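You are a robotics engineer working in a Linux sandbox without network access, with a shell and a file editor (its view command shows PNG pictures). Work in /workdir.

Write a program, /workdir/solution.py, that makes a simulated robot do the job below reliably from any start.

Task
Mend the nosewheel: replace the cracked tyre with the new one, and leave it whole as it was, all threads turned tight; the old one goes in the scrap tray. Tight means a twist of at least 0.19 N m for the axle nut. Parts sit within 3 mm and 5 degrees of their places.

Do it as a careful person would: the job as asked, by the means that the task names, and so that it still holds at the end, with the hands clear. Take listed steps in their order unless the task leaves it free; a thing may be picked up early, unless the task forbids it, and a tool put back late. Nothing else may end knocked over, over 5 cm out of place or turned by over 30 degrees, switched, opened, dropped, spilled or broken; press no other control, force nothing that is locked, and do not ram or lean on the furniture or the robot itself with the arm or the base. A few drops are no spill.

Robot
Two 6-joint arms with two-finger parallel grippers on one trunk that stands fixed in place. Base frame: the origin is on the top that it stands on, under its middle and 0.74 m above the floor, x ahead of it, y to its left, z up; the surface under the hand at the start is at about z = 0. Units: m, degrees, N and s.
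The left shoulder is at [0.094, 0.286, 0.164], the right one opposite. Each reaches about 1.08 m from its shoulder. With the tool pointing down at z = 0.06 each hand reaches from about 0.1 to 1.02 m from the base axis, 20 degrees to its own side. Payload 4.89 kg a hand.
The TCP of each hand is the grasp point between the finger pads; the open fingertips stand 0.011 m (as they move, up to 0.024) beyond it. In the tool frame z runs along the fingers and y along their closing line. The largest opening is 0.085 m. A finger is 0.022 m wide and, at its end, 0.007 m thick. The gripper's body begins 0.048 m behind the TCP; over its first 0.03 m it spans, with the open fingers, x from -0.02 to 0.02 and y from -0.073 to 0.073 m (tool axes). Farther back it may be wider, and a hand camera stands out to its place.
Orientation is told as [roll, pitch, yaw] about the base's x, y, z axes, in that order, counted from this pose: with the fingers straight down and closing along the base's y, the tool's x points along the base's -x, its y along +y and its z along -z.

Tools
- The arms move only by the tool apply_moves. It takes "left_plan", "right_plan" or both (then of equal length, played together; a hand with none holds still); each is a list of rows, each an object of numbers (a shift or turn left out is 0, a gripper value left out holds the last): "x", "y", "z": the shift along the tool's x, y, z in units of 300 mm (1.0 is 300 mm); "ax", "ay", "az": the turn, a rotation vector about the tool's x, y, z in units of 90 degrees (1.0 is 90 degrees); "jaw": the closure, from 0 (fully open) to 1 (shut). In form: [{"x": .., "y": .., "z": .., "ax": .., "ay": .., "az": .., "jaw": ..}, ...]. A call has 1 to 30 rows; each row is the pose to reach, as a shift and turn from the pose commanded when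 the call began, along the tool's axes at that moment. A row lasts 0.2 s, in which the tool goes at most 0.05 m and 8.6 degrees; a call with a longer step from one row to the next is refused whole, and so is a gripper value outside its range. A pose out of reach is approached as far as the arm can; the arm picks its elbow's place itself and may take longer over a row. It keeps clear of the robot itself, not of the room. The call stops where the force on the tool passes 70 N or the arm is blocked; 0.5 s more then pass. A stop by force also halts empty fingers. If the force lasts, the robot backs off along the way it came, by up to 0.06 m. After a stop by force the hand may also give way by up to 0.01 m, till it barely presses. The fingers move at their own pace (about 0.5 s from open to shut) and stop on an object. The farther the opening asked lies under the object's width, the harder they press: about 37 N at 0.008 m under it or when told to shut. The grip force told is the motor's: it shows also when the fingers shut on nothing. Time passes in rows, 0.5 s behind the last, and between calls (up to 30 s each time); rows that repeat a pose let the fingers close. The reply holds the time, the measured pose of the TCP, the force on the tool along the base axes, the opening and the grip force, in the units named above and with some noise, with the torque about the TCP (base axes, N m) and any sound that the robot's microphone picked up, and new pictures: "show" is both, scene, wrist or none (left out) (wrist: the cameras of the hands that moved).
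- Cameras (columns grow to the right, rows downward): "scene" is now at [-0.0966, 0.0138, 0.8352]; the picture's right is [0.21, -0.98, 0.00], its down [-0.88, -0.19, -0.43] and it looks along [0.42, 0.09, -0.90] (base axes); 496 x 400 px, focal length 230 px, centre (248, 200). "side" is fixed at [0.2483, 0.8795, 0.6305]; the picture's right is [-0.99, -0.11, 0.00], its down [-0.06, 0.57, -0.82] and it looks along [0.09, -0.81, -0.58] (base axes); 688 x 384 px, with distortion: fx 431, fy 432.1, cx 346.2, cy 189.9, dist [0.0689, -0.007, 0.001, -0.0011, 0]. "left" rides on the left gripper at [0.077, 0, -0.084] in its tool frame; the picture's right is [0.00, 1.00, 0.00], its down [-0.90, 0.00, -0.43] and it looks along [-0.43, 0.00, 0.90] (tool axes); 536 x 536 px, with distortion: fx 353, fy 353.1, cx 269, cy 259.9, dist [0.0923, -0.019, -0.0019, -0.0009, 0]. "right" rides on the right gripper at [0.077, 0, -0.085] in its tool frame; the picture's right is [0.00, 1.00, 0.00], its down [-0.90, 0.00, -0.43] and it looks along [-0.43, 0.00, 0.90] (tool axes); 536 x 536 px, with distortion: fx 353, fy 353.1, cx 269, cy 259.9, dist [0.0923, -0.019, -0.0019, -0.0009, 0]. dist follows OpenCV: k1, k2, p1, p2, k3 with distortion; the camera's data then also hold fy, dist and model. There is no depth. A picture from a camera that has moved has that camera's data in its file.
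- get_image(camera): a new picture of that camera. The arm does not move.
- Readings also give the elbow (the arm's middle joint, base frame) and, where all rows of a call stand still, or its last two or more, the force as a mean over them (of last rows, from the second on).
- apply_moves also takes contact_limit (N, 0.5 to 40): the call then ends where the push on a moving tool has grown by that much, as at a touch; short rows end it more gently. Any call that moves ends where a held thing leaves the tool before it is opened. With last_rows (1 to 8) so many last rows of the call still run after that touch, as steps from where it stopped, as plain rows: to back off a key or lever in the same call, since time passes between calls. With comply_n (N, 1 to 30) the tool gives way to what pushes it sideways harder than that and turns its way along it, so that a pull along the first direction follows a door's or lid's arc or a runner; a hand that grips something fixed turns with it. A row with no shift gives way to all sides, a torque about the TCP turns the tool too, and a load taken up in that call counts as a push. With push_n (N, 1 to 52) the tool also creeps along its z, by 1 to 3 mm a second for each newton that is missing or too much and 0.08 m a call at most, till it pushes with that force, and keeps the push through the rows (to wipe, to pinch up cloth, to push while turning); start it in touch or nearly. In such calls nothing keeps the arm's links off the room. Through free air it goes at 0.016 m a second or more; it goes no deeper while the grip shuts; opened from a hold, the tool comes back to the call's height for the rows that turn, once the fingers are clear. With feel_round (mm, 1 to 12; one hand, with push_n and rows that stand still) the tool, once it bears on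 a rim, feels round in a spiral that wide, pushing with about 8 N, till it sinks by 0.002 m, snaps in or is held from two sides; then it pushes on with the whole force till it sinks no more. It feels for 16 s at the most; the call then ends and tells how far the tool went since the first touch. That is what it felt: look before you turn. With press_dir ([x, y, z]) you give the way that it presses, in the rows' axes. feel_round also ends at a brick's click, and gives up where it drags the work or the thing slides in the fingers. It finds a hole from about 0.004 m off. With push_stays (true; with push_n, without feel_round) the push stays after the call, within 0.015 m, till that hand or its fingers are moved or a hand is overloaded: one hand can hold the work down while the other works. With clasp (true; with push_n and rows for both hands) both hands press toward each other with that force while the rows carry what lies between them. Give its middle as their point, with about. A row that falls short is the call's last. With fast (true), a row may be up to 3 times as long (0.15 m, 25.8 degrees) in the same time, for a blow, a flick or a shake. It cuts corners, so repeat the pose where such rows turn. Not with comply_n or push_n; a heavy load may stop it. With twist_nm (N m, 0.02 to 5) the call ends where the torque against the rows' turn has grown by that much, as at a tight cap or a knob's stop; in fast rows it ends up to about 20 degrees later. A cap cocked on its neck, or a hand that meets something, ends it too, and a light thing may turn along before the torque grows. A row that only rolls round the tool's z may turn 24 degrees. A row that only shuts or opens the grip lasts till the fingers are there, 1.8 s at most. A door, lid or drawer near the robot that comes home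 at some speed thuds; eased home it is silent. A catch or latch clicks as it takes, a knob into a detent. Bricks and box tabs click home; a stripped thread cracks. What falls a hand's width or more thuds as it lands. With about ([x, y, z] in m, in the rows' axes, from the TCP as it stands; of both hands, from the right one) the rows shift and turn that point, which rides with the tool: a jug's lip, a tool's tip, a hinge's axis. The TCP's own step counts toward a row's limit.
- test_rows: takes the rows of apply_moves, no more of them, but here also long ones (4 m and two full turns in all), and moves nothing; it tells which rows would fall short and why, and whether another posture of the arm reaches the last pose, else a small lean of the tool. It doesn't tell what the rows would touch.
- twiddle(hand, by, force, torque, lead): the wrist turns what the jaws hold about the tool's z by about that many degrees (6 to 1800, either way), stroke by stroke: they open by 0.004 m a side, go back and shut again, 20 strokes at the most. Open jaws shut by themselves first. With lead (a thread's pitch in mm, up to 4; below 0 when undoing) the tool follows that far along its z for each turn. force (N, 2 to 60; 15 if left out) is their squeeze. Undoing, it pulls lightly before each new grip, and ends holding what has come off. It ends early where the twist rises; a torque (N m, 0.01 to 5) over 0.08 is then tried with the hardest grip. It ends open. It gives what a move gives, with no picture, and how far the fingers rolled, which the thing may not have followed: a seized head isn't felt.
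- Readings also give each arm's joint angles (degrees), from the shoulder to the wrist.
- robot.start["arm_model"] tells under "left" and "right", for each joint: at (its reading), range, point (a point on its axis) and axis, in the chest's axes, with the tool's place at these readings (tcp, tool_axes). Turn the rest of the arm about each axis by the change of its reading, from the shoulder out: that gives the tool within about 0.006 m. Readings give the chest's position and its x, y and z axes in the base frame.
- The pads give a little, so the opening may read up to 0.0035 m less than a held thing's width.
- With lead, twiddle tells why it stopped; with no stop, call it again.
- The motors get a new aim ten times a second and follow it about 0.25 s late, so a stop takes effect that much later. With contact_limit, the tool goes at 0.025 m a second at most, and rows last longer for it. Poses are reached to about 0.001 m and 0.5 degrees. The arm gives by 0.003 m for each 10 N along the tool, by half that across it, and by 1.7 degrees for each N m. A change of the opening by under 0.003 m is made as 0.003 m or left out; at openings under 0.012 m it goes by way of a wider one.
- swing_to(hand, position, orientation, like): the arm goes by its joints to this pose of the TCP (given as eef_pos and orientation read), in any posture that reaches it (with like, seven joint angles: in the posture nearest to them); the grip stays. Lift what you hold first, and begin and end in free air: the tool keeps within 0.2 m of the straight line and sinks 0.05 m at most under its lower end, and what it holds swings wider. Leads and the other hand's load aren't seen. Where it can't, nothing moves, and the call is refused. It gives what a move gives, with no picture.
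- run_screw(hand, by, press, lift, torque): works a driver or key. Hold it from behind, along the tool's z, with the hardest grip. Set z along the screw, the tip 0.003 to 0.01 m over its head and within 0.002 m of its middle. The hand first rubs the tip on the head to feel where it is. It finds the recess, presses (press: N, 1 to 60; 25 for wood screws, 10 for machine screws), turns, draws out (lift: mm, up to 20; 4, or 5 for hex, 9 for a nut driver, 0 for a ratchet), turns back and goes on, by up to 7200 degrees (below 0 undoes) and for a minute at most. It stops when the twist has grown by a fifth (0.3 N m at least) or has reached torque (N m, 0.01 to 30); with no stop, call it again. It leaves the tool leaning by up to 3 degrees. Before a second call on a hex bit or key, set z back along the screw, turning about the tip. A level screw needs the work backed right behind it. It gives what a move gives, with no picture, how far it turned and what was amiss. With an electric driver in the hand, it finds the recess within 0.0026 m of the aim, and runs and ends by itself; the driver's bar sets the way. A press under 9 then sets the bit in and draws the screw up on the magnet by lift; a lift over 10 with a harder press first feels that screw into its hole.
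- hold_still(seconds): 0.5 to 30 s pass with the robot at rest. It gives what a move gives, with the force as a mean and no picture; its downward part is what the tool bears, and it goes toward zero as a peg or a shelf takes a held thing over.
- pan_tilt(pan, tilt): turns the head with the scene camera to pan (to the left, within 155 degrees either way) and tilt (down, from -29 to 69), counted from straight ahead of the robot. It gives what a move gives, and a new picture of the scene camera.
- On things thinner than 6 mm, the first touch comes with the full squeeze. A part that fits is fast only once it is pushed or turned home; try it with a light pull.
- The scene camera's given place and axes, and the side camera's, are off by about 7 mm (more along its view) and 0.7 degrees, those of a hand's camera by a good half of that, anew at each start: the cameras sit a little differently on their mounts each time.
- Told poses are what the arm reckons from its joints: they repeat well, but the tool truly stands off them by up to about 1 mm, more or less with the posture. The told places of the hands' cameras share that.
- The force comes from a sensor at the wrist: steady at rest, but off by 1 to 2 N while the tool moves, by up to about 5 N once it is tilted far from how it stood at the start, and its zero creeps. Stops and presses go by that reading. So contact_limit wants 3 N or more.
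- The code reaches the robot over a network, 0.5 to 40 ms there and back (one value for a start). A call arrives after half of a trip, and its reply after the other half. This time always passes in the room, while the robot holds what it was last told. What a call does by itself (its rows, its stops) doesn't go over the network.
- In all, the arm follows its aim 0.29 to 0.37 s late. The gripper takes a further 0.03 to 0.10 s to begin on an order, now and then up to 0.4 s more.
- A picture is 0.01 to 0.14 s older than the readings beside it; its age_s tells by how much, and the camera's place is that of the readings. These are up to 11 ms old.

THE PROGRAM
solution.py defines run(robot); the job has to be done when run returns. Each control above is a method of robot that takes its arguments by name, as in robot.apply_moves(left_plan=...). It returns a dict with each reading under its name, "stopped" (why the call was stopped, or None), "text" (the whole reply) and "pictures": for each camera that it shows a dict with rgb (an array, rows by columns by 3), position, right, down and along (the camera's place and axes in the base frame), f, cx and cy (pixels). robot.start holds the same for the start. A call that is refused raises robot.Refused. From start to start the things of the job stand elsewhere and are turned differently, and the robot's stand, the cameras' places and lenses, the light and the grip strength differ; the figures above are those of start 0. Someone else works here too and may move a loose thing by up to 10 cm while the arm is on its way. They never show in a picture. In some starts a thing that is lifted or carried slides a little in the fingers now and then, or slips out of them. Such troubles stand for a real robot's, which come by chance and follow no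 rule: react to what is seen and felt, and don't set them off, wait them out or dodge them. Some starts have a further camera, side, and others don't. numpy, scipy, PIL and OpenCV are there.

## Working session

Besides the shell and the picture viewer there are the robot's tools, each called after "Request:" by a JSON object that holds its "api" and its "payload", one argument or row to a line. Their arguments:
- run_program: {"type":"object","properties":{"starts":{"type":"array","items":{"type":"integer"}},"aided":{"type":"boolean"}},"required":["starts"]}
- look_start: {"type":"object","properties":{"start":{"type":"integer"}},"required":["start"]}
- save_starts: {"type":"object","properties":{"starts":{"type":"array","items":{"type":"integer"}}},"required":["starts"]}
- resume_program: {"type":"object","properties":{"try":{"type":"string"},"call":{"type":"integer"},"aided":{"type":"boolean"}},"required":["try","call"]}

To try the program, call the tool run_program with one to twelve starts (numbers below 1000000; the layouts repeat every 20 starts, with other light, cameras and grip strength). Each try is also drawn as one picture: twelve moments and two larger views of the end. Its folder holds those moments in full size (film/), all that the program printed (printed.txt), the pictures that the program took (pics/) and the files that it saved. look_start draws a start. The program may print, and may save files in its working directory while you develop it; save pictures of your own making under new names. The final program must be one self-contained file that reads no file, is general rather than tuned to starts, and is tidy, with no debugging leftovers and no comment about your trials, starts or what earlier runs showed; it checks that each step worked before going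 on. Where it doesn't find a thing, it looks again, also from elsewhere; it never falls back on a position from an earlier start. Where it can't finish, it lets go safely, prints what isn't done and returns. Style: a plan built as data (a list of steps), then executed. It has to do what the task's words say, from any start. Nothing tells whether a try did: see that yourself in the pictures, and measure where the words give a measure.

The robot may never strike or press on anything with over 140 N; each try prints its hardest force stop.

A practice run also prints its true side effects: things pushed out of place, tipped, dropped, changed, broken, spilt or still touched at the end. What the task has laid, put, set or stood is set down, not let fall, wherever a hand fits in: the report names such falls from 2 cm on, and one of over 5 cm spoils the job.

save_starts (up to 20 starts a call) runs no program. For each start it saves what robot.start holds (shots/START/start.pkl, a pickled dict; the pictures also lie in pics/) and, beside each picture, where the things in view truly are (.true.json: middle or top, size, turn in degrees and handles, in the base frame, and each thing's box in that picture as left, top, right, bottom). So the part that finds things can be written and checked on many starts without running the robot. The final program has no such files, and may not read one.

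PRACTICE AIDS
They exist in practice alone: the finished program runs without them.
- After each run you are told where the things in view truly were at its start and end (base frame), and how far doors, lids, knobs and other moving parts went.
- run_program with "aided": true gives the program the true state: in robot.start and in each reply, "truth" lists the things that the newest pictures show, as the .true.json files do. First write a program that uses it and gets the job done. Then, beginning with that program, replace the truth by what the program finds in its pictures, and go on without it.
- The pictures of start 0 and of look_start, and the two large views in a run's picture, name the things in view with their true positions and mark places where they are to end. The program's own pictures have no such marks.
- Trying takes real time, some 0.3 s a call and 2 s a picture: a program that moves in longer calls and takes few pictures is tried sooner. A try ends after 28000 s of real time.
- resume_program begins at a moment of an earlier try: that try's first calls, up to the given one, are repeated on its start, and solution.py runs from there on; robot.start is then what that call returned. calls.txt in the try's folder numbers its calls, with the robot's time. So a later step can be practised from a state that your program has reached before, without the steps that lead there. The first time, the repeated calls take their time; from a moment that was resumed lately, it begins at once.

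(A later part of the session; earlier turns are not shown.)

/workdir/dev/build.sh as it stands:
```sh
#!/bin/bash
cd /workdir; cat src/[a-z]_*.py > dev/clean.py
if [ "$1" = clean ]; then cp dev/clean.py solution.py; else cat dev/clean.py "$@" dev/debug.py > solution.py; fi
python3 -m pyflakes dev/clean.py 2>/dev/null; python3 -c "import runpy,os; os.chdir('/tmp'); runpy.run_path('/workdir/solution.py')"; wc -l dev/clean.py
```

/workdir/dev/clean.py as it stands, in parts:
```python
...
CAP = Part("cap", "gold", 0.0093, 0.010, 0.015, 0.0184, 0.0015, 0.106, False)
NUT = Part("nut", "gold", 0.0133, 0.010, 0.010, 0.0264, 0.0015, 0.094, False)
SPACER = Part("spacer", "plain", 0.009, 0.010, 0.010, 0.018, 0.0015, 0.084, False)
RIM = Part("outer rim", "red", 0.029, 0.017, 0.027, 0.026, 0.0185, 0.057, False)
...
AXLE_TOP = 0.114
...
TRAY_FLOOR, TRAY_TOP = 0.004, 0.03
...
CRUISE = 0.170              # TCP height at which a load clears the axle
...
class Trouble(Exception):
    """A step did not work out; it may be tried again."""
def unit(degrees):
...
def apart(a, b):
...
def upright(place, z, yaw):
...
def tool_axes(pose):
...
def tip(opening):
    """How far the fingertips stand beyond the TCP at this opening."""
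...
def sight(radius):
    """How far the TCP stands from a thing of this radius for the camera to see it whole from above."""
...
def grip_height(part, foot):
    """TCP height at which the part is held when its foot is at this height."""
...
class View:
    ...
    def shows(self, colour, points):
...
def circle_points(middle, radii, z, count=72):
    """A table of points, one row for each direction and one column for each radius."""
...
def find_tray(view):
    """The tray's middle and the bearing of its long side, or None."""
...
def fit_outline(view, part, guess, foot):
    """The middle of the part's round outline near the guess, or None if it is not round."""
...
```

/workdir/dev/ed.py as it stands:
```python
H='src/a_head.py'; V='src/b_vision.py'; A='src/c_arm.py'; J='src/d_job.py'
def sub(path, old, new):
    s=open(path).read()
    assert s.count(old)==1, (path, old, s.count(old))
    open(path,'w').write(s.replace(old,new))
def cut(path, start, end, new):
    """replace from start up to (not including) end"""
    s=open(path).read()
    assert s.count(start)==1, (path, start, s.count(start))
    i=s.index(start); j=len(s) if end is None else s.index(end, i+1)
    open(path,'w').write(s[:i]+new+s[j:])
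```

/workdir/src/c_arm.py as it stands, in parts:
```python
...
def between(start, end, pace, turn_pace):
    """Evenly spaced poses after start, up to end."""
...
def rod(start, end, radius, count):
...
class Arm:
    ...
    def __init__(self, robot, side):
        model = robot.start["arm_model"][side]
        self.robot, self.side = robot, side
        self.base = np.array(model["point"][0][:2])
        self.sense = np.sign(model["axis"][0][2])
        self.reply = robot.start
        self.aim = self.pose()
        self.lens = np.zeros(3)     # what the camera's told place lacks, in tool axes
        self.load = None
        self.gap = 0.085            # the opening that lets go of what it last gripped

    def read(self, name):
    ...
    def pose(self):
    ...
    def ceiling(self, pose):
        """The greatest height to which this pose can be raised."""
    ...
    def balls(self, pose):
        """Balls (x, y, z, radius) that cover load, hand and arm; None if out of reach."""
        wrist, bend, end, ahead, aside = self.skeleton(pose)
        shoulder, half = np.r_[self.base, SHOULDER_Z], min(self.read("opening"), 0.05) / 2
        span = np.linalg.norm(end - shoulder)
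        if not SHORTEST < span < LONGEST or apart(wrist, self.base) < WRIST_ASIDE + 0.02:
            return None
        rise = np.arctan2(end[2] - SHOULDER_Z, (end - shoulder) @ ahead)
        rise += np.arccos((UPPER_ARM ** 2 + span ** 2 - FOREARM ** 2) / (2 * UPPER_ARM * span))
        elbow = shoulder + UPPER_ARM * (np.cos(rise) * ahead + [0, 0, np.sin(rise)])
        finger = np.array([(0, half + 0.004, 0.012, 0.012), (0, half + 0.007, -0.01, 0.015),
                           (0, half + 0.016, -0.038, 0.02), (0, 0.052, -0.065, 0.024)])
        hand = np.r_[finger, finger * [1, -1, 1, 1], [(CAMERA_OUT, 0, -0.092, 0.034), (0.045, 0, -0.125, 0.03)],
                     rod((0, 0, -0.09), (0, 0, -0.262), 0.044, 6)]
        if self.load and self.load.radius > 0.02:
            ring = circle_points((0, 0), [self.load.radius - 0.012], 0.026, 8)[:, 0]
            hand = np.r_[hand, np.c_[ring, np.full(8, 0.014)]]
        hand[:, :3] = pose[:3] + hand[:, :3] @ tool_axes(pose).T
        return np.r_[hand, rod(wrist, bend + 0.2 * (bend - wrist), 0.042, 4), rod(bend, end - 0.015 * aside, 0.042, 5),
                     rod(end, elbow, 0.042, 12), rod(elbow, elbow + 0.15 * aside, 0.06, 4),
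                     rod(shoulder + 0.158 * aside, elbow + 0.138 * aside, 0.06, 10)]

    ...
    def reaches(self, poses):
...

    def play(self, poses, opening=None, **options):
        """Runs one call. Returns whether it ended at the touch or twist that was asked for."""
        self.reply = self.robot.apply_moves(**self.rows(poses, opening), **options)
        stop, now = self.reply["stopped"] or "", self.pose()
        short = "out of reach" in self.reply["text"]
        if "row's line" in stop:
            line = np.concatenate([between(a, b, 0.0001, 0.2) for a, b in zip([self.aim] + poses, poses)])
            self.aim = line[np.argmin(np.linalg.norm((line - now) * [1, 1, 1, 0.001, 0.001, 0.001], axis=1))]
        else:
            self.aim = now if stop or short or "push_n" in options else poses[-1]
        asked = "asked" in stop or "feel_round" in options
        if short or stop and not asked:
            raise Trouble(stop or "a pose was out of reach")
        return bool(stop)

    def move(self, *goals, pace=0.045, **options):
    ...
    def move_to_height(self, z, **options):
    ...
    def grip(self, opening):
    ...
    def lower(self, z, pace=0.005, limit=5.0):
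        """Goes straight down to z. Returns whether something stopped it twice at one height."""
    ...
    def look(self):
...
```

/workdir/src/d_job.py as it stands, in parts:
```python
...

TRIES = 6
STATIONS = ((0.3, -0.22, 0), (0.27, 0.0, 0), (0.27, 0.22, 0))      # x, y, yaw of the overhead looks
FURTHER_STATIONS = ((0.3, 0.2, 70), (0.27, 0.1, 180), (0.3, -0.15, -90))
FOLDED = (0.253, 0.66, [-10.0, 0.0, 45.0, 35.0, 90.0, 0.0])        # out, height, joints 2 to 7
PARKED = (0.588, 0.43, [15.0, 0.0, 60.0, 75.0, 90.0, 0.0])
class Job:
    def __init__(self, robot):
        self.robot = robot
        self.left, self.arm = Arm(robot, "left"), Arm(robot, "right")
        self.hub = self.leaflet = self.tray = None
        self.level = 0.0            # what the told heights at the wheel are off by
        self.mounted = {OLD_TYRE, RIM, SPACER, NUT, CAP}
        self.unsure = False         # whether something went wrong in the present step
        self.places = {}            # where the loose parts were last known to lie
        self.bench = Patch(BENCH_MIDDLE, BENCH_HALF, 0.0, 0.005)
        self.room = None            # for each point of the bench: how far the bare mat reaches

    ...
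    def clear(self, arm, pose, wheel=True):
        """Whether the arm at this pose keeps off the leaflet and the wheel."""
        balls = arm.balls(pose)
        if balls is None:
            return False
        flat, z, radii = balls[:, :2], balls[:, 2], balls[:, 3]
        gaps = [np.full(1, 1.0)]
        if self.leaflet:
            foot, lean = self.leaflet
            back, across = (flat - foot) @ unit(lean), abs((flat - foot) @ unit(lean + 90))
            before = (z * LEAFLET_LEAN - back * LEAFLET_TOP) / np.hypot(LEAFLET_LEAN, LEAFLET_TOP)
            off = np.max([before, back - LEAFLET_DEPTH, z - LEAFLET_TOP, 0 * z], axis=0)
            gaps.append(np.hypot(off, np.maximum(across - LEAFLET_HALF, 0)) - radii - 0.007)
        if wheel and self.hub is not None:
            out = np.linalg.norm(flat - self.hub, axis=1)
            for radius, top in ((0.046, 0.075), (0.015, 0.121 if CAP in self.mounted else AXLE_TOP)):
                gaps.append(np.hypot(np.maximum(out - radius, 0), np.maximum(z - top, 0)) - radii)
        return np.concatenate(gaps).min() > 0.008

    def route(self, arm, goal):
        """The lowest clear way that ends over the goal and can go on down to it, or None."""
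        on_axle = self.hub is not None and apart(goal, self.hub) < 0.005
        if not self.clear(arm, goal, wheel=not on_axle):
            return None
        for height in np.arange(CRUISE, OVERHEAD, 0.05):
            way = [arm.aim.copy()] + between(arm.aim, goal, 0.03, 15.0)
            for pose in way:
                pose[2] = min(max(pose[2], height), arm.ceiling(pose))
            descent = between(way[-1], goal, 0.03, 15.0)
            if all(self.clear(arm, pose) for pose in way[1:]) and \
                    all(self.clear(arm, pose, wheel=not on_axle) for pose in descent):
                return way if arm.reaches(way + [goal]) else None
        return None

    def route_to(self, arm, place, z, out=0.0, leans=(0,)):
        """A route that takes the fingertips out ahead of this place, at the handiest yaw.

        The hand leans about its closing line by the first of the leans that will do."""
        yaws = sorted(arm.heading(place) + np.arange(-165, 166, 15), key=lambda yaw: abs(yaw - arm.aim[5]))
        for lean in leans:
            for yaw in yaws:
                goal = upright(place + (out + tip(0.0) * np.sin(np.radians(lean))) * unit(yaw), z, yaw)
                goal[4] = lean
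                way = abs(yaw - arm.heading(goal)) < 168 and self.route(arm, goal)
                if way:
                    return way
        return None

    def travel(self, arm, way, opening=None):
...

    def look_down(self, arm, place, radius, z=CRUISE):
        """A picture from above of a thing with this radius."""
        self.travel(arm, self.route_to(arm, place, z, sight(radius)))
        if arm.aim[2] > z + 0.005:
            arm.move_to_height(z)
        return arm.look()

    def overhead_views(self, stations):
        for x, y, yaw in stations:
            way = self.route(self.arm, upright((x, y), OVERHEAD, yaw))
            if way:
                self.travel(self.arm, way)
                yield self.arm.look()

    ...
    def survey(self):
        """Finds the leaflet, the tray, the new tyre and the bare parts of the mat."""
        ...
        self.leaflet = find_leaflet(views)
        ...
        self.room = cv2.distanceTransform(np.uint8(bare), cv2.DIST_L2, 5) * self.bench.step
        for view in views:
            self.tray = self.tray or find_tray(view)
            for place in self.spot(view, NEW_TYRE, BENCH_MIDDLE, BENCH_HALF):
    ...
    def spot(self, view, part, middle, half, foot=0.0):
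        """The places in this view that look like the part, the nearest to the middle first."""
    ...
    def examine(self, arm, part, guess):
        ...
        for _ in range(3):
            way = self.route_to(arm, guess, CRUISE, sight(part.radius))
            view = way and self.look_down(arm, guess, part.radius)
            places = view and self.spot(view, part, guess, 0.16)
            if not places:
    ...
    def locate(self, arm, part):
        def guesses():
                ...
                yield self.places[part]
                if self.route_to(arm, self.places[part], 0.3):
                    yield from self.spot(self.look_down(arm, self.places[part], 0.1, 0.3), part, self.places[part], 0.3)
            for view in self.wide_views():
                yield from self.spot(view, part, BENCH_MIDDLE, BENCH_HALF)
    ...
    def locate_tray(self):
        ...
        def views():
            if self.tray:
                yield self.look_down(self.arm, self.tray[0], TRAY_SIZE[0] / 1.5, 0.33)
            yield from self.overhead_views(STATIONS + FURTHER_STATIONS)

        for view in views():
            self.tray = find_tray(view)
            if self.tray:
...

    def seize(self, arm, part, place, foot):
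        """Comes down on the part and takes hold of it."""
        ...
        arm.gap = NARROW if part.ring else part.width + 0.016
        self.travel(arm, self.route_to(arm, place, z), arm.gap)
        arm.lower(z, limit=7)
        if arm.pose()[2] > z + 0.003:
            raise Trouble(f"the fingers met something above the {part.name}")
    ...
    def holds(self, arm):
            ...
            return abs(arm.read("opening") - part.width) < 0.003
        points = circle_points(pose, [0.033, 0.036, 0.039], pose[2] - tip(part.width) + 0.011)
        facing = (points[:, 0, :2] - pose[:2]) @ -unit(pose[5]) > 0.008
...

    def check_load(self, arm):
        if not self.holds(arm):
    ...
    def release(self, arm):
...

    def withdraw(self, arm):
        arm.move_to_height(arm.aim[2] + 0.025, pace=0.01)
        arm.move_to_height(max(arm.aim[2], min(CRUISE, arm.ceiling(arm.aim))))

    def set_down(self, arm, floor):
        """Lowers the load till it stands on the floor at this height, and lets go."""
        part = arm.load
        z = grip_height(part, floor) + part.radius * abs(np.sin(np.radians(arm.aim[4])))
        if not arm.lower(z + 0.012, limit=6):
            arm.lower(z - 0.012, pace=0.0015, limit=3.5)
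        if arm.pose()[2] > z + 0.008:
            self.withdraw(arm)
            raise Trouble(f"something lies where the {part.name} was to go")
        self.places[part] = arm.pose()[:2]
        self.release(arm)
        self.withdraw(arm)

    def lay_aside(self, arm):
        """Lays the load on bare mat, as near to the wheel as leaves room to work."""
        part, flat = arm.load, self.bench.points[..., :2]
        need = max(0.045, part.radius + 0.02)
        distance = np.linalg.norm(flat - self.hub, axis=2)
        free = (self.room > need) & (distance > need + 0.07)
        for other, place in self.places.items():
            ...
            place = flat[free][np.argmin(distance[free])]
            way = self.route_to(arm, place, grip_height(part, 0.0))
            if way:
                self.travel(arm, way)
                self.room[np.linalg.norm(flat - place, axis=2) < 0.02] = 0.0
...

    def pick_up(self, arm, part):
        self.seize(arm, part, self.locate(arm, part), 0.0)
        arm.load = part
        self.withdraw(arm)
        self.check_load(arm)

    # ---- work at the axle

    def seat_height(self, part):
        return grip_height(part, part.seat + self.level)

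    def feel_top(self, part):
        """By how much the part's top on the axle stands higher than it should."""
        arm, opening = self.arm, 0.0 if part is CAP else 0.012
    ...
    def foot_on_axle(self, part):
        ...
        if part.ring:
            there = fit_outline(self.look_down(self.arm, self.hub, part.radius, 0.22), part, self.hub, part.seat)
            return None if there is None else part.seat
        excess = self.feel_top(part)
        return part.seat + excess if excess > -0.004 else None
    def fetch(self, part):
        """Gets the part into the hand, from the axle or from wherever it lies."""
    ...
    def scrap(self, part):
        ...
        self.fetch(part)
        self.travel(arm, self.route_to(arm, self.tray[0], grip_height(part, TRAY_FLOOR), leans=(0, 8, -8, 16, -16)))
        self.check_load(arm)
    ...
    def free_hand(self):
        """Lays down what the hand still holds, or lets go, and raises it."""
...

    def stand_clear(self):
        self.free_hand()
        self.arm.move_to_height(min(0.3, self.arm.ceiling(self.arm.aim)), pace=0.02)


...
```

View /workdir/m1.png

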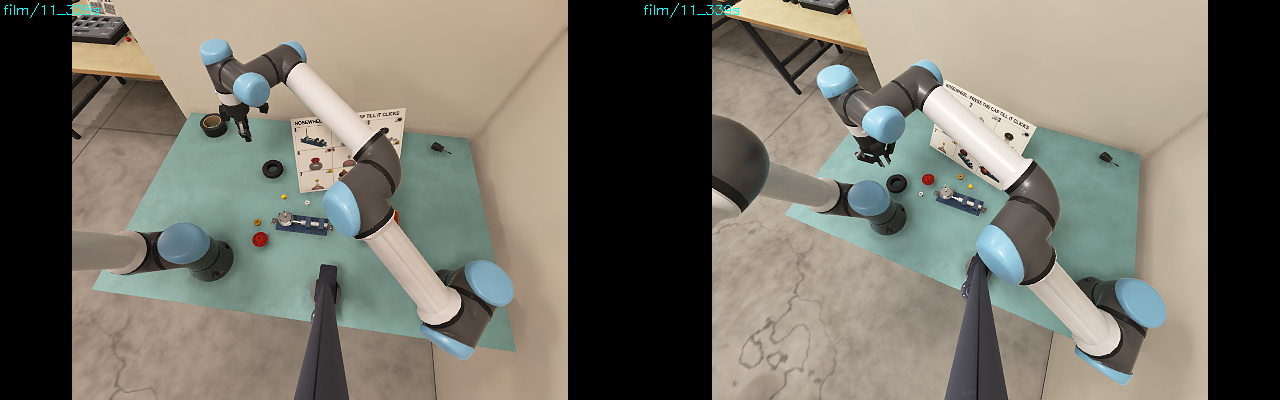

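```bash
cd /workdir && python3 - <<'EOF'
exec(open('dev/ed.py').read())
sub(A,'''        if short or stop and not asked:
            raise Trouble(stop or "a pose was out of reach")
''','''        if stop and not asked:
            raise Trouble(stop)
        if short and strict:
            raise Trouble("a pose was out of reach")
''')
sub(A,'def play(self, poses, opening=None, **options):','def play(self, poses, opening=None, strict=True, **options):')
sub(A,'rod(end, elbow, 0.042, 12), rod(elbow, elbow + 0.15 * aside, 0.06, 4),','rod(end, elbow, 0.042, 12), rod(elbow - 0.015 * aside, elbow + 0.15 * aside, 0.06, 4),')
sub(J,'''        gaps = [np.full(1, 1.0)]
''','''        gaps = [self.walls[0] - flat[:, 0] - radii, flat[:, 1] - self.walls[1] - radii]
''')
sub(J,'''        self.room = None ''','''        self.walls = (np.inf, -np.inf)      # x of the wall ahead, y of the one to the right
        self.room = None ''')
sub(J,'''        for view in views:
            self.tray = self.tray or''','''        mat = self.bench.points[self.room > 0.015]
        self.walls = (mat[:, 0].max() + 0.06, mat[:, 1].min() - 0.06)
        for view in views:
            self.tray = self.tray or''')
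cut(J,'    def look_down(','    def overhead_views(','''    def look_down(self, arm, place, radius, z=CRUISE, leans=(0,)):
        """A picture from above of a thing with this radius; None if the hand cannot get there."""
        way = self.route_to(arm, place, z, sight(radius), leans)
        if not way:
            return None
        self.travel(arm, way)
        if arm.aim[2] > z + 0.005:
            arm.move_to_height(z)
        return arm.look()

''')
sub(J,'''            way = self.route_to(arm, guess, CRUISE, sight(part.radius))
            view = way and self.look_down(arm, guess, part.radius)
''','''            view = self.look_down(arm, guess, part.radius, leans=LOOK_LEANS)
''')
sub(J,'''                if self.route_to(arm, self.places[part], 0.3):
                    yield from self.spot(self.look_down(arm, self.places[part], 0.1, 0.3), part, self.places[part], 0.3)
''','''                view = self.look_down(arm, self.places[part], 0.1, 0.3, LOOK_LEANS)
                yield from self.spot(view, part, self.places[part], 0.3) if view else ()
''')
sub(J,'TRAY_SIZE[0] / 1.5, 0.33)','TRAY_SIZE[0] / 1.5, 0.33, LOOK_LEANS)')
sub(J,'''        for view in views():
            self.tray = find_tray(view)''','''        for view in filter(None, views()):
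            self.tray = find_tray(view)''')
sub(J,'''            there = fit_outline(self.look_down(self.arm, self.hub, part.radius, 0.22), part, self.hub, part.seat)
            return None if there is None else part.seat
''','''            view = self.look_down(self.arm, self.hub, part.radius, 0.22, LOOK_LEANS)
            return None if not view or fit_outline(view, part, self.hub, part.seat) is None else part.seat
''')
sub(J,'TRIES = 6\n','TRIES = 6\nLOOK_LEANS = (0, 12, 24)\nGRIP_LEANS = (0, 8, -8, 16, -16, 24, -24, 32)\n')
sub(J,'(out + tip(0.0) * np.sin','(out + 0.02 * np.sin')
sub(J,'def seize(self, arm, part, place, foot):','def seize(self, arm, part, place, foot, leans=(0,)):')
sub(J,'self.travel(arm, self.route_to(arm, place, z), arm.gap)','self.travel(arm, self.route_to(arm, place, z, leans=leans), arm.gap)')
cut(J,'    def withdraw(','    def lay_aside(','''    def withdraw(self, arm):
        top = min(CRUISE, arm.ceiling(arm.aim))
        for z, pace in ((min(arm.aim[2] + 0.025, top), 0.01), (top, 0.045)):
            if z > arm.aim[2] + 0.002:
                arm.move_to_height(z, pace=pace, strict=False)

    def set_down(self, arm, floor):
        """Lowers the load till it stands on the floor at this height, and lets go."""
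        part = arm.load
        z = grip_height(part, floor)
        highest = z + part.height - part.hold + part.radius * abs(np.sin(np.radians(arm.aim[4])))
        if not arm.lower(highest + 0.003, limit=6):
            arm.lower(z - 0.005, pace=0.0015, limit=3.5)
        if arm.pose()[2] > highest:
            raise Trouble(f"something lies where the {part.name} was to go")
        self.places[part] = arm.pose()[:2]
        self.release(arm)
        self.withdraw(arm)

''')
sub(J,'''            way = self.route_to(arm, place, grip_height(part, 0.0))
            if way:
''','''            z = grip_height(part, 0.0) - 0.005
            way = self.route_to(arm, place, z, leans=(arm.level,))
            if way and (arm.level == 0 or self.route_to(arm, place, z)):
''')
cut(J,'    def pick_up(','    # ---- work at the axle','''    def pick_up(self, arm, part):
        """Lifts the part off the mat; from an awkward place it is first brought to a better one."""
        for _ in range(3):
            self.seize(arm, part, self.locate(arm, part), 0.0, GRIP_LEANS)
            arm.load = part
            self.withdraw(arm)
            self.check_load(arm)
            if arm.level == 0:
                return
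            self.lay_aside(arm)
        raise Trouble(f"the {part.name} cannot be taken from straight above")

''')
sub(J,'''        arm.lower(z, limit=7)
''','''        arm.level = round(arm.aim[4])
        arm.lower(z, limit=7)
''')
sub(A,'''        self.gap = 0.085 ''','''        self.level = 0              # the lean at which the load lies level
        self.gap = 0.085 ''')
sub(J,'grip_height(part, TRAY_FLOOR), leans=(0, 8, -8, 16, -16)))','grip_height(part, TRAY_FLOOR) - 0.005, leans=GRIP_LEANS))')
cut(J,'        points = circle_points(pose, [0.033','    def check_load(','''        points = circle_points(pose, [0.033, 0.036, 0.039], pose[2] - tip(part.width) + 0.009)
        points[..., :2] -= 0.02 * np.sin(np.radians(pose[4])) * unit(pose[5])
        facing = unit(np.arange(72) * 5 - pose[5])[0] < -0.25
        return arm.look().shows(part.colour, points[facing]).mean() > 0.7

''')
cut(J,'    def stand_clear(self):','\n\nPLAN','''    def stand_clear(self):
        self.free_hand()
        next(self.overhead_views(STATIONS), None)
''')
EOF
cat > dev/x_drop.py <<'EOF'


def _drop_test(self):
    import pickle
    arm = self.arm
    rng = np.random.default_rng(int(self.robot.start['right_eef_pos'][1] * 1e4) % 1000 + 5000)
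    for k, part in enumerate((CAP, NUT, SPACER, RIM)):
        self.unsure = False
        try:
            self.fetch(part)
        except Trouble as e:
            print('fetch', part.name, e); break
        d = rng.choice([0.012, 0.03, 0.06, 0.11, 0.11, 0.11]); ang = rng.uniform(-30, 120)
        start = arm.aim.copy(); goal = upright(self.hub + 0.12 * unit(ang), CRUISE, arm.aim[5])
        rows = between(start, goal, 0.045, 8)
        if d == 0.11:
            arm.move(goal); arm.move_to_height(rng.uniform(0.07, 0.17)); arm.grip(part.width + 0.003 + 0.001)
        else:
            plan = arm.rows(rows)
            i = {0.012: 0, 0.03: 1, 0.06: 2}[d]
            for r in plan['right_plan'][i:]: r['jaw'] = float(1 - (part.width + 0.004) / 0.085)
            arm.reply = self.robot.apply_moves(**plan); arm.aim = arm.pose()
        arm.load = None; self.withdraw(arm)
        self.look_down(arm, self.hub + 0.06 * unit(ang), 0.1, 0.33, LOOK_LEANS)
        r = self.robot.get_image(camera='right')
        t = [t for t in r['truth'] if part.name in t['name']]
        if not t:
            for v in self.overhead_views(STATIONS):
                t = t or [t for t in self.robot.get_image(camera='right')['truth'] if part.name in t['name']]
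        if t:
            t = t[0]; c = np.array(t['centre'])
            print(f"{part.name[:6]} d{d} r{apart(c, self.hub)*1e3:.0f} off{apart(c, goal)*1e3:.0f} z{c[2]*1e3:.0f} t{t['tilt']};", end=' ')
            view = self.look_down(arm, c[:2], part.radius, CRUISE + max(c[2] - 0.015, 0), LOOK_LEANS)
            if view:
                r = self.robot.get_image(camera='right')
                pickle.dump(dict(pic=r['pictures']['right'], truth=r['truth'], part=part.name, hub=self.hub, corr=tool_axes(arm.pose()) @ arm.lens), open(f'drop{k}.pkl', 'wb'))
            if apart(c, self.hub) < 0.03: break
        else:
            print(part.name, 'lost;', end=' ')


PLAN = PLAN[:5] + [('drop', _drop_test)]
EOF
dev/build.sh
```

```text
1002 dev/clean.py
```

Request:
{"api": "run_program", "payload": {
  "starts": [10,16,17,12,2,19,5,9],
  "aided": true
}}

```text
start 10: the program ran to its end; ended at 631 s after 397 calls; force stops 0; side effects: none; picture: runs/020_start10/film.png
truly, at the start (base frame, m): tyre middle [0.477, 0.29, 0.014], turned 143.0 degrees; outer rim middle [0.24, 0.18, 0.07], turned -90.0 degrees; axle nut middle [0.24, 0.18, 0.099], turned -90.0 degrees; axle cap middle [0.24, 0.18, 0.113], turned -90.0 degrees; cracked tyre middle [0.24, 0.18, 0.057], turned -90.0 degrees; scrap tray top [0.27, -0.17, 0.004], turned -90.0 degrees; leaflet middle [0.526, -0.025, 0.133], turned -75.0 degrees; scrap tray middle [0.27, -0.17, 0.015], turned -90.0 degrees
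truly, at the end (base frame, m): tyre middle [0.24, 0.181, 0.057], turned 136.0 degrees; outer rim middle [0.24, 0.18, 0.07], turned -60.0 degrees; axle nut middle [0.24, 0.18, 0.099], turned -103.0 degrees; axle cap middle [0.24, 0.18, 0.113], turned -89.0 degrees; cracked tyre middle [0.27, -0.171, 0.018], turned -96.0 degrees; scrap tray top [0.27, -0.17, 0.004], turned -90.0 degrees; scrap tray middle [0.27, -0.17, 0.015], turned -90.0 degrees
The nosewheel is mended.

start 16: the program ran to its end; ended at 514 s after 478 calls; force stops 0; side effects: none; picture: runs/020_start16/film.png
truly, at the start (base frame, m): tyre middle [0.243, 0.104, 0.014], turned -54.0 degrees; outer rim middle [0.14, 0.23, 0.07], turned -90.0 degrees; axle nut middle [0.14, 0.23, 0.099], turned -90.0 degrees; axle cap middle [0.14, 0.23, 0.113], turned -90.0 degrees; cracked tyre middle [0.14, 0.23, 0.057], turned -90.0 degrees; scrap tray top [0.17, -0.12, 0.004], turned -90.0 degrees; leaflet middle [0.453, 0.142, 0.133], turned -85.0 degrees
truly, at the end (base frame, m): inner rim middle [0.14, 0.23, 0.049], turned -91.0 degrees; tyre middle [0.139, 0.23, 0.057], turned -55.0 degrees; outer rim middle [0.191, 0.395, 0.014], turned -150.0 degrees; axle nut middle [0.256, 0.23, 0.005], turned -16.0 degrees; axle cap middle [0.205, 0.325, 0.008], turned -64.0 degrees; cracked tyre middle [0.176, -0.116, 0.018], turned -177.0 degrees; scrap tray top [0.17, -0.116, 0.004], turned -90.0 degrees
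While trying to unscrew the nut: stopped in row 3 (right hand): the held thing left the tool; the commanded pose is now the measured one.
While trying to fit the outer rim: a pose was out of reach.
While trying to fit the outer rim: a pose was out of reach.
While trying to fit the outer rim: a pose was out of reach.
While trying to fit the outer rim: a pose was out of reach.
While trying to fit the outer rim: a pose was out of reach.
While trying to fit the outer rim: a pose was out of reach.
Not done: fit the outer rim; fit the spacer; screw the nut on tight; press the cap on

start 17: the program ran to its end; ended at 696 s after 556 calls; force stops 0; side effects: none; picture: runs/020_start17/film.png
truly, at the start (base frame, m): tyre middle [0.214, 0.463, 0.014], turned -74.0 degrees; outer rim middle [0.24, 0.23, 0.07], turned -90.0 degrees; axle nut middle [0.24, 0.23, 0.099], turned -90.0 degrees; axle cap middle [0.24, 0.23, 0.113], turned -90.0 degrees; cracked tyre middle [0.24, 0.23, 0.057], turned -90.0 degrees; scrap tray top [0.27, -0.12, 0.004], turned -90.0 degrees; leaflet middle [0.505, 0.193, 0.133], turned -106.0 degrees; duct tape middle [0.69, 0.68, 0.024], turned -78.0 degrees
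truly, at the end (base frame, m): tyre middle [0.24, 0.23, 0.057], turned -79.0 degrees; outer rim middle [0.24, 0.23, 0.07], turned -90.0 degrees; axle nut middle [0.24, 0.23, 0.099], turned -24.0 degrees; axle cap middle [0.24, 0.23, 0.113], turned -103.0 degrees; cracked tyre middle [0.274, -0.12, 0.018], turned -90.0 degrees; scrap tray top [0.27, -0.12, 0.004], turned -90.0 degrees; scrap tray middle [0.27, -0.12, 0.015], turned -90.0 degrees
While trying to fit the spacer: the fingers did not close on the spacer.
The nosewheel is mended.

start 12: the program ran to its end; ended at 626 s after 429 calls; force stops 0; side effects: none; picture: runs/020_start12/film.png
truly, at the start (base frame, m): tyre middle [0.141, 0.267, 0.014], turned 50.0 degrees; outer rim middle [0.14, 0.13, 0.07], turned -90.0 degrees; axle spacer middle [0.14, 0.13, 0.089], turned -90.0 degrees; axle nut middle [0.14, 0.13, 0.099], turned -90.0 degrees; axle cap middle [0.14, 0.13, 0.113], turned -90.0 degrees; cracked tyre middle [0.14, 0.13, 0.057], turned -90.0 degrees; scrap tray top [0.17, -0.22, 0.004], turned -90.0 degrees; leaflet middle [0.451, 0.125, 0.133], turned -93.0 degrees; duct tape middle [0.59, 0.58, 0.024], turned -78.0 degrees
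truly, at the end (base frame, m): tyre middle [0.14, 0.131, 0.057], turned 45.0 degrees; outer rim middle [0.14, 0.13, 0.07], turned -90.0 degrees; axle spacer middle [0.14, 0.13, 0.089], turned -91.0 degrees; axle nut middle [0.14, 0.13, 0.099], turned -19.0 degrees; axle cap middle [0.14, 0.13, 0.113], turned -101.0 degrees; cracked tyre middle [0.174, -0.22, 0.018], turned -13.0 degrees; scrap tray top [0.173, -0.221, 0.004], turned -90.0 degrees
The nosewheel is mended.

start 2: the program ran to its end; ended at 616 s after 429 calls; force stops 0; side effects: none; picture: runs/020_start2/film.png
truly, at the start (base frame, m): tyre middle [0.156, 0.201, 0.014], turned -95.0 degrees; outer rim middle [0.24, -0.02, 0.07], turned -90.0 degrees; axle nut middle [0.24, -0.02, 0.099], turned -90.0 degrees; axle cap middle [0.24, -0.02, 0.113], turned -90.0 degrees; cracked tyre middle [0.24, -0.02, 0.057], turned -90.0 degrees; scrap tray top [0.27, -0.37, 0.004], turned -90.0 degrees; leaflet middle [0.569, -0.19, 0.133], turned -79.0 degrees; scrap tray middle [0.27, -0.37, 0.015], turned -90.0 degrees
truly, at the end (base frame, m): tyre middle [0.24, -0.02, 0.057], turned -101.0 degrees; outer rim middle [0.24, -0.02, 0.07], turned -105.0 degrees; axle nut middle [0.24, -0.02, 0.099], turned -20.0 degrees; axle cap middle [0.24, -0.02, 0.113], turned -91.0 degrees; cracked tyre middle [0.272, -0.37, 0.018], turned -164.0 degrees; scrap tray top [0.272, -0.366, 0.004], turned -90.0 degrees; leaflet middle [0.569, -0.19, 0.133], turned -79.0 degrees
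While trying to fit the spacer: the fingers did not close on the spacer.
The nosewheel is mended.

start 19: the program ran to its end; ended at 502 s after 361 calls; force stops 0; side effects: none; picture: runs/020_start19/film.png
truly, at the start (base frame, m): tyre middle [0.286, 0.35, 0.014], turned -27.0 degrees; outer rim middle [0.19, 0.23, 0.07], turned -90.0 degrees; axle spacer middle [0.19, 0.23, 0.089], turned -90.0 degrees; axle nut middle [0.19, 0.23, 0.099], turned -90.0 degrees; axle cap middle [0.19, 0.23, 0.113], turned -90.0 degrees; cracked tyre middle [0.19, 0.23, 0.057], turned -90.0 degrees; scrap tray top [0.22, -0.12, 0.004], turned -90.0 degrees; leaflet middle [0.535, 0.075, 0.133], turned -99.0 degrees; scrap tray middle [0.22, -0.12, 0.015], turned -90.0 degrees; duct tape middle [0.64, 0.68, 0.024], turned -78.0 degrees
truly, at the end (base frame, m): tyre middle [0.19, 0.23, 0.057], turned -25.0 degrees; outer rim middle [0.19, 0.23, 0.071], turned -91.0 degrees; axle spacer middle [0.19, 0.23, 0.089], turned -90.0 degrees; axle nut middle [0.185, 0.345, 0.005], turned -90.0 degrees; axle cap middle [0.305, 0.24, 0.008], turned -81.0 degrees; cracked tyre middle [0.222, -0.121, 0.018], turned -89.0 degrees; scrap tray top [0.22, -0.12, 0.004], turned -90.0 degrees
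While trying to screw the nut on tight: a pose was out of reach.
While trying to screw the nut on tight: a pose was out of reach.
While trying to screw the nut on tight: a pose was out of reach.
While trying to screw the nut on tight: a pose was out of reach.
While trying to screw the nut on tight: a pose was out of reach.
While trying to screw the nut on tight: a pose was out of reach.
Not done: screw the nut on tight; press the cap on

start 5: the program ran to its end; ended at 575 s after 376 calls; force stops 0; side effects: none; picture: runs/020_start5/film.png
truly, at the start (base frame, m): tyre middle [0.112, 0.262, 0.014], turned 124.0 degrees; outer rim middle [0.24, 0.23, 0.07], turned -90.0 degrees; axle nut middle [0.24, 0.23, 0.099], turned -90.0 degrees; axle cap middle [0.24, 0.23, 0.113], turned -90.0 degrees; cracked tyre middle [0.24, 0.23, 0.057], turned -90.0 degrees; scrap tray top [0.27, -0.12, 0.004], turned -90.0 degrees; leaflet middle [0.511, 0.25, 0.133], turned -93.0 degrees; duct tape middle [0.69, 0.68, 0.024], turned -78.0 degrees; scrap tray middle [0.27, -0.12, 0.015], turned -90.0 degrees
truly, at the end (base frame, m): tyre middle [0.24, 0.23, 0.057], turned 127.0 degrees; outer rim middle [0.24, 0.23, 0.07], turned -90.0 degrees; axle nut middle [0.24, 0.23, 0.099], turned -24.0 degrees; axle cap middle [0.24, 0.23, 0.113], turned -74.0 degrees; cracked tyre middle [0.271, -0.119, 0.018], turned -90.0 degrees; scrap tray top [0.27, -0.12, 0.004], turned -90.0 degrees; scrap tray middle [0.27, -0.12, 0.015], turned -90.0 degrees
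The nosewheel is mended.

start 9: the program ran to its end; ended at 575 s after 379 calls; force stops 0; side effects: none; picture: runs/020_start9/film.png
truly, at the start (base frame, m): tyre middle [0.372, 0.411, 0.014], turned -157.0 degrees; outer rim middle [0.19, 0.23, 0.07], turned -90.0 degrees; axle nut middle [0.19, 0.23, 0.099], turned -90.0 degrees; axle cap middle [0.19, 0.23, 0.113], turned -90.0 degrees; cracked tyre middle [0.19, 0.23, 0.057], turned -90.0 degrees; scrap tray top [0.22, -0.12, 0.004], turned -90.0 degrees; leaflet middle [0.478, 0.018, 0.133], turned -92.0 degrees; duct tape middle [0.64, 0.68, 0.024], turned -78.0 degrees
truly, at the end (base frame, m): tyre middle [0.19, 0.23, 0.057], turned -149.0 degrees; outer rim middle [0.19, 0.23, 0.07], turned -89.0 degrees; axle nut middle [0.19, 0.23, 0.099], turned -50.0 degrees; axle cap middle [0.19, 0.23, 0.113], turned -69.0 degrees; cracked tyre middle [0.221, -0.12, 0.018], turned -88.0 degrees; scrap tray top [0.221, -0.116, 0.004], turned -90.0 degrees
The nosewheel is mended.
```

```bash
cd /workdir && for s in 16 19; do echo == $s; grep -B9 -m1 "out of reach, appr" runs/020_start$s/log.txt | cut -c1-330 | sed -E 's/ F\[[^]]*\] Mz[^ ]*//; s/PIC.*/PIC/'; done; grep -B4 -A1 -m1 "left the tool" runs/020_start16/log.txt | cut -c1-130; grep -h "leant" runs/020*/log.txt | wc -l; for s in 17 2; do grep -B12 -A30 "did not close" -m1 runs/020_start$s/log.txt | grep -o -E "axle spacer\[[^]]*\]t[0-9]+" | head -2; done
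```

```text
== 16
   #309 test right hand would fall short: row 7 (row 7: the arm would meet the other arm; short by 0.1 m and 0.0 degrees; no clear posture reaches the last pose fr
   #310 test right hand would fall short: row 7 (row 7: the arm would meet the other arm; short by 0.097 m and 0.0 degrees; no clear posture reaches the last pose 
   #311 test right hand would fall short: row 7 (row 7: the arm would meet the other arm; short by 0.114 m and 0.0 degrees; no clear posture reaches the last pose 
   #312 test right hand would fall short: row 7 (row 7: the arm would meet the other arm; short by 0.1 m and 0.0 degrees; no clear posture reaches the last pose fr
   #313 test right hand would fall short: row 7 (row 7: the arm would meet the other arm; short by 0.116 m and 0.0 degrees; no clear posture reaches the last pose 
   #314 test right hand would fall short: row 7 (row 7: the arm would meet the other arm; short by 0.08 m and 0.0 degrees; no clear posture reaches the last pose f
   #315 test right hand would fall short: row 7 (row 7: the arm would meet the other arm; short by 0.114 m and 0.0 degrees; no clear posture reaches the last pose 
   #317 r t368.1 p[190.3 394.9 170.0] o[-0.1 -0.1 116.4] w42.0 g0   
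   #318 r t372.7 p[190.7 394.9 71.8] o[0.0 -0.1 116.3] w42.0 g0 conta=7  
   #319 r t374.4 p[190.8 395.2 50.6] o[0.0 -0.1 116.3] w42.0 g0 conta=7  right hand out of reach, approached as far as the arm can: row 5 (row 5: the arm would meet the robot's body; short by 0.003 m and 0.0 degrees)
== 19
>spot   nut [185.0 345.1] 0.1600
<spot ([185.5 344.1])
>fit_outline  nut [185.5 344.1] 0.0000
<fit_outline [185.5 344.5]
<examine [185.5 344.5]
<locate [185.5 344.5]
>seize  right nut [185.5 344.5] 0.0000 (0,8,-8,16)
   #277 test right hand would fall short: row 8 (row 8: the arm would meet the robot's body; short by 0.009 m and 0.0 degrees; no clear posture reaches the last po
   #279 r t396.3 p[185.2 344.4 170.3] o[0.1 -0.1 41.0] w42.9 g0   
   #280 r t400.5 p[185.7 344.5 86.3] o[0.1 -0.1 40.5] w42.9 g0 conta=7  right hand out of reach, approached as far as the arm can: row 18 (row 18: the arm would meet the other arm; short by 0.006 m and 0.0 degrees)
   #121 r t169.2 p[139.8 230.7 124.1] o[0.2 -0.1 -128.7] F[-0.2 0.0 -0.2] Mz0.01 w26.8 g42   
   #122 r t170.0 p[140.0 230.5 127.2] o[0.2 -0.1 -128.7] F[0.1 0.0 -1.1] Mz-0.01 w26.8 g42   
   #123 r t171.0 p[140.0 230.4 127.1] o[0.2 -0.1 -128.7] F[0.1 -0.3 -0.6] Mz-0.02 w26.8 g42   
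   #124 r t172.7 p[140.0 230.4 145.9] o[0.2 -0.1 -128.7] F[0.2 -0.3 -0.8] Mz-0.01 w26.8 g41   
   #125 r t174.0 p[140.0 230.5 167.3] o[0.2 0.0 -128.7] F[0.2 -0.2 -0.3] Mz-0.01 w0.0 g34 conta=15 STOP  the held thing left the t
!take_off stopped in row 3 (right hand): the held thing left the tool; the commanded pose is now the measured one
0
axle spacer[209 340 5]t0
axle spacer[178 415 5]t0
axle spacer[240 95 5]t0
axle spacer[189 103 5]t0
```

```bash
cd /workdir && python3 - <<'EOF'
exec(open('dev/ed.py').read())
cut(J,'        if wheel and self.hub is not None:','        return np.concatenate(gaps)','''        posts = [(self.left.base, 0.09, 0.1), (self.left.base, 0.075, 0.25)]
        if wheel and self.hub is not None:
            posts += [(self.hub, 0.046, 0.075), (self.hub, 0.015, 0.121 if CAP in self.mounted else AXLE_TOP)]
        for place, radius, top in posts:
            out = np.linalg.norm(flat - place, axis=1)
            gaps.append(np.hypot(np.maximum(out - radius, 0), np.maximum(z - top, 0)) - radii)
''')
sub(J,'arm.reaches(way + [goal])','arm.reaches(way + descent)')
sub(J,'free = (self.room > need) & (distance > need + 0.07)','free = (self.room > need) & (distance > need + 0.07) & (np.linalg.norm(flat - self.left.base, axis=2) > 0.2)')
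EOF
dev/build.sh dev/x_drop.py
```

```text
1004 dev/clean.py
```

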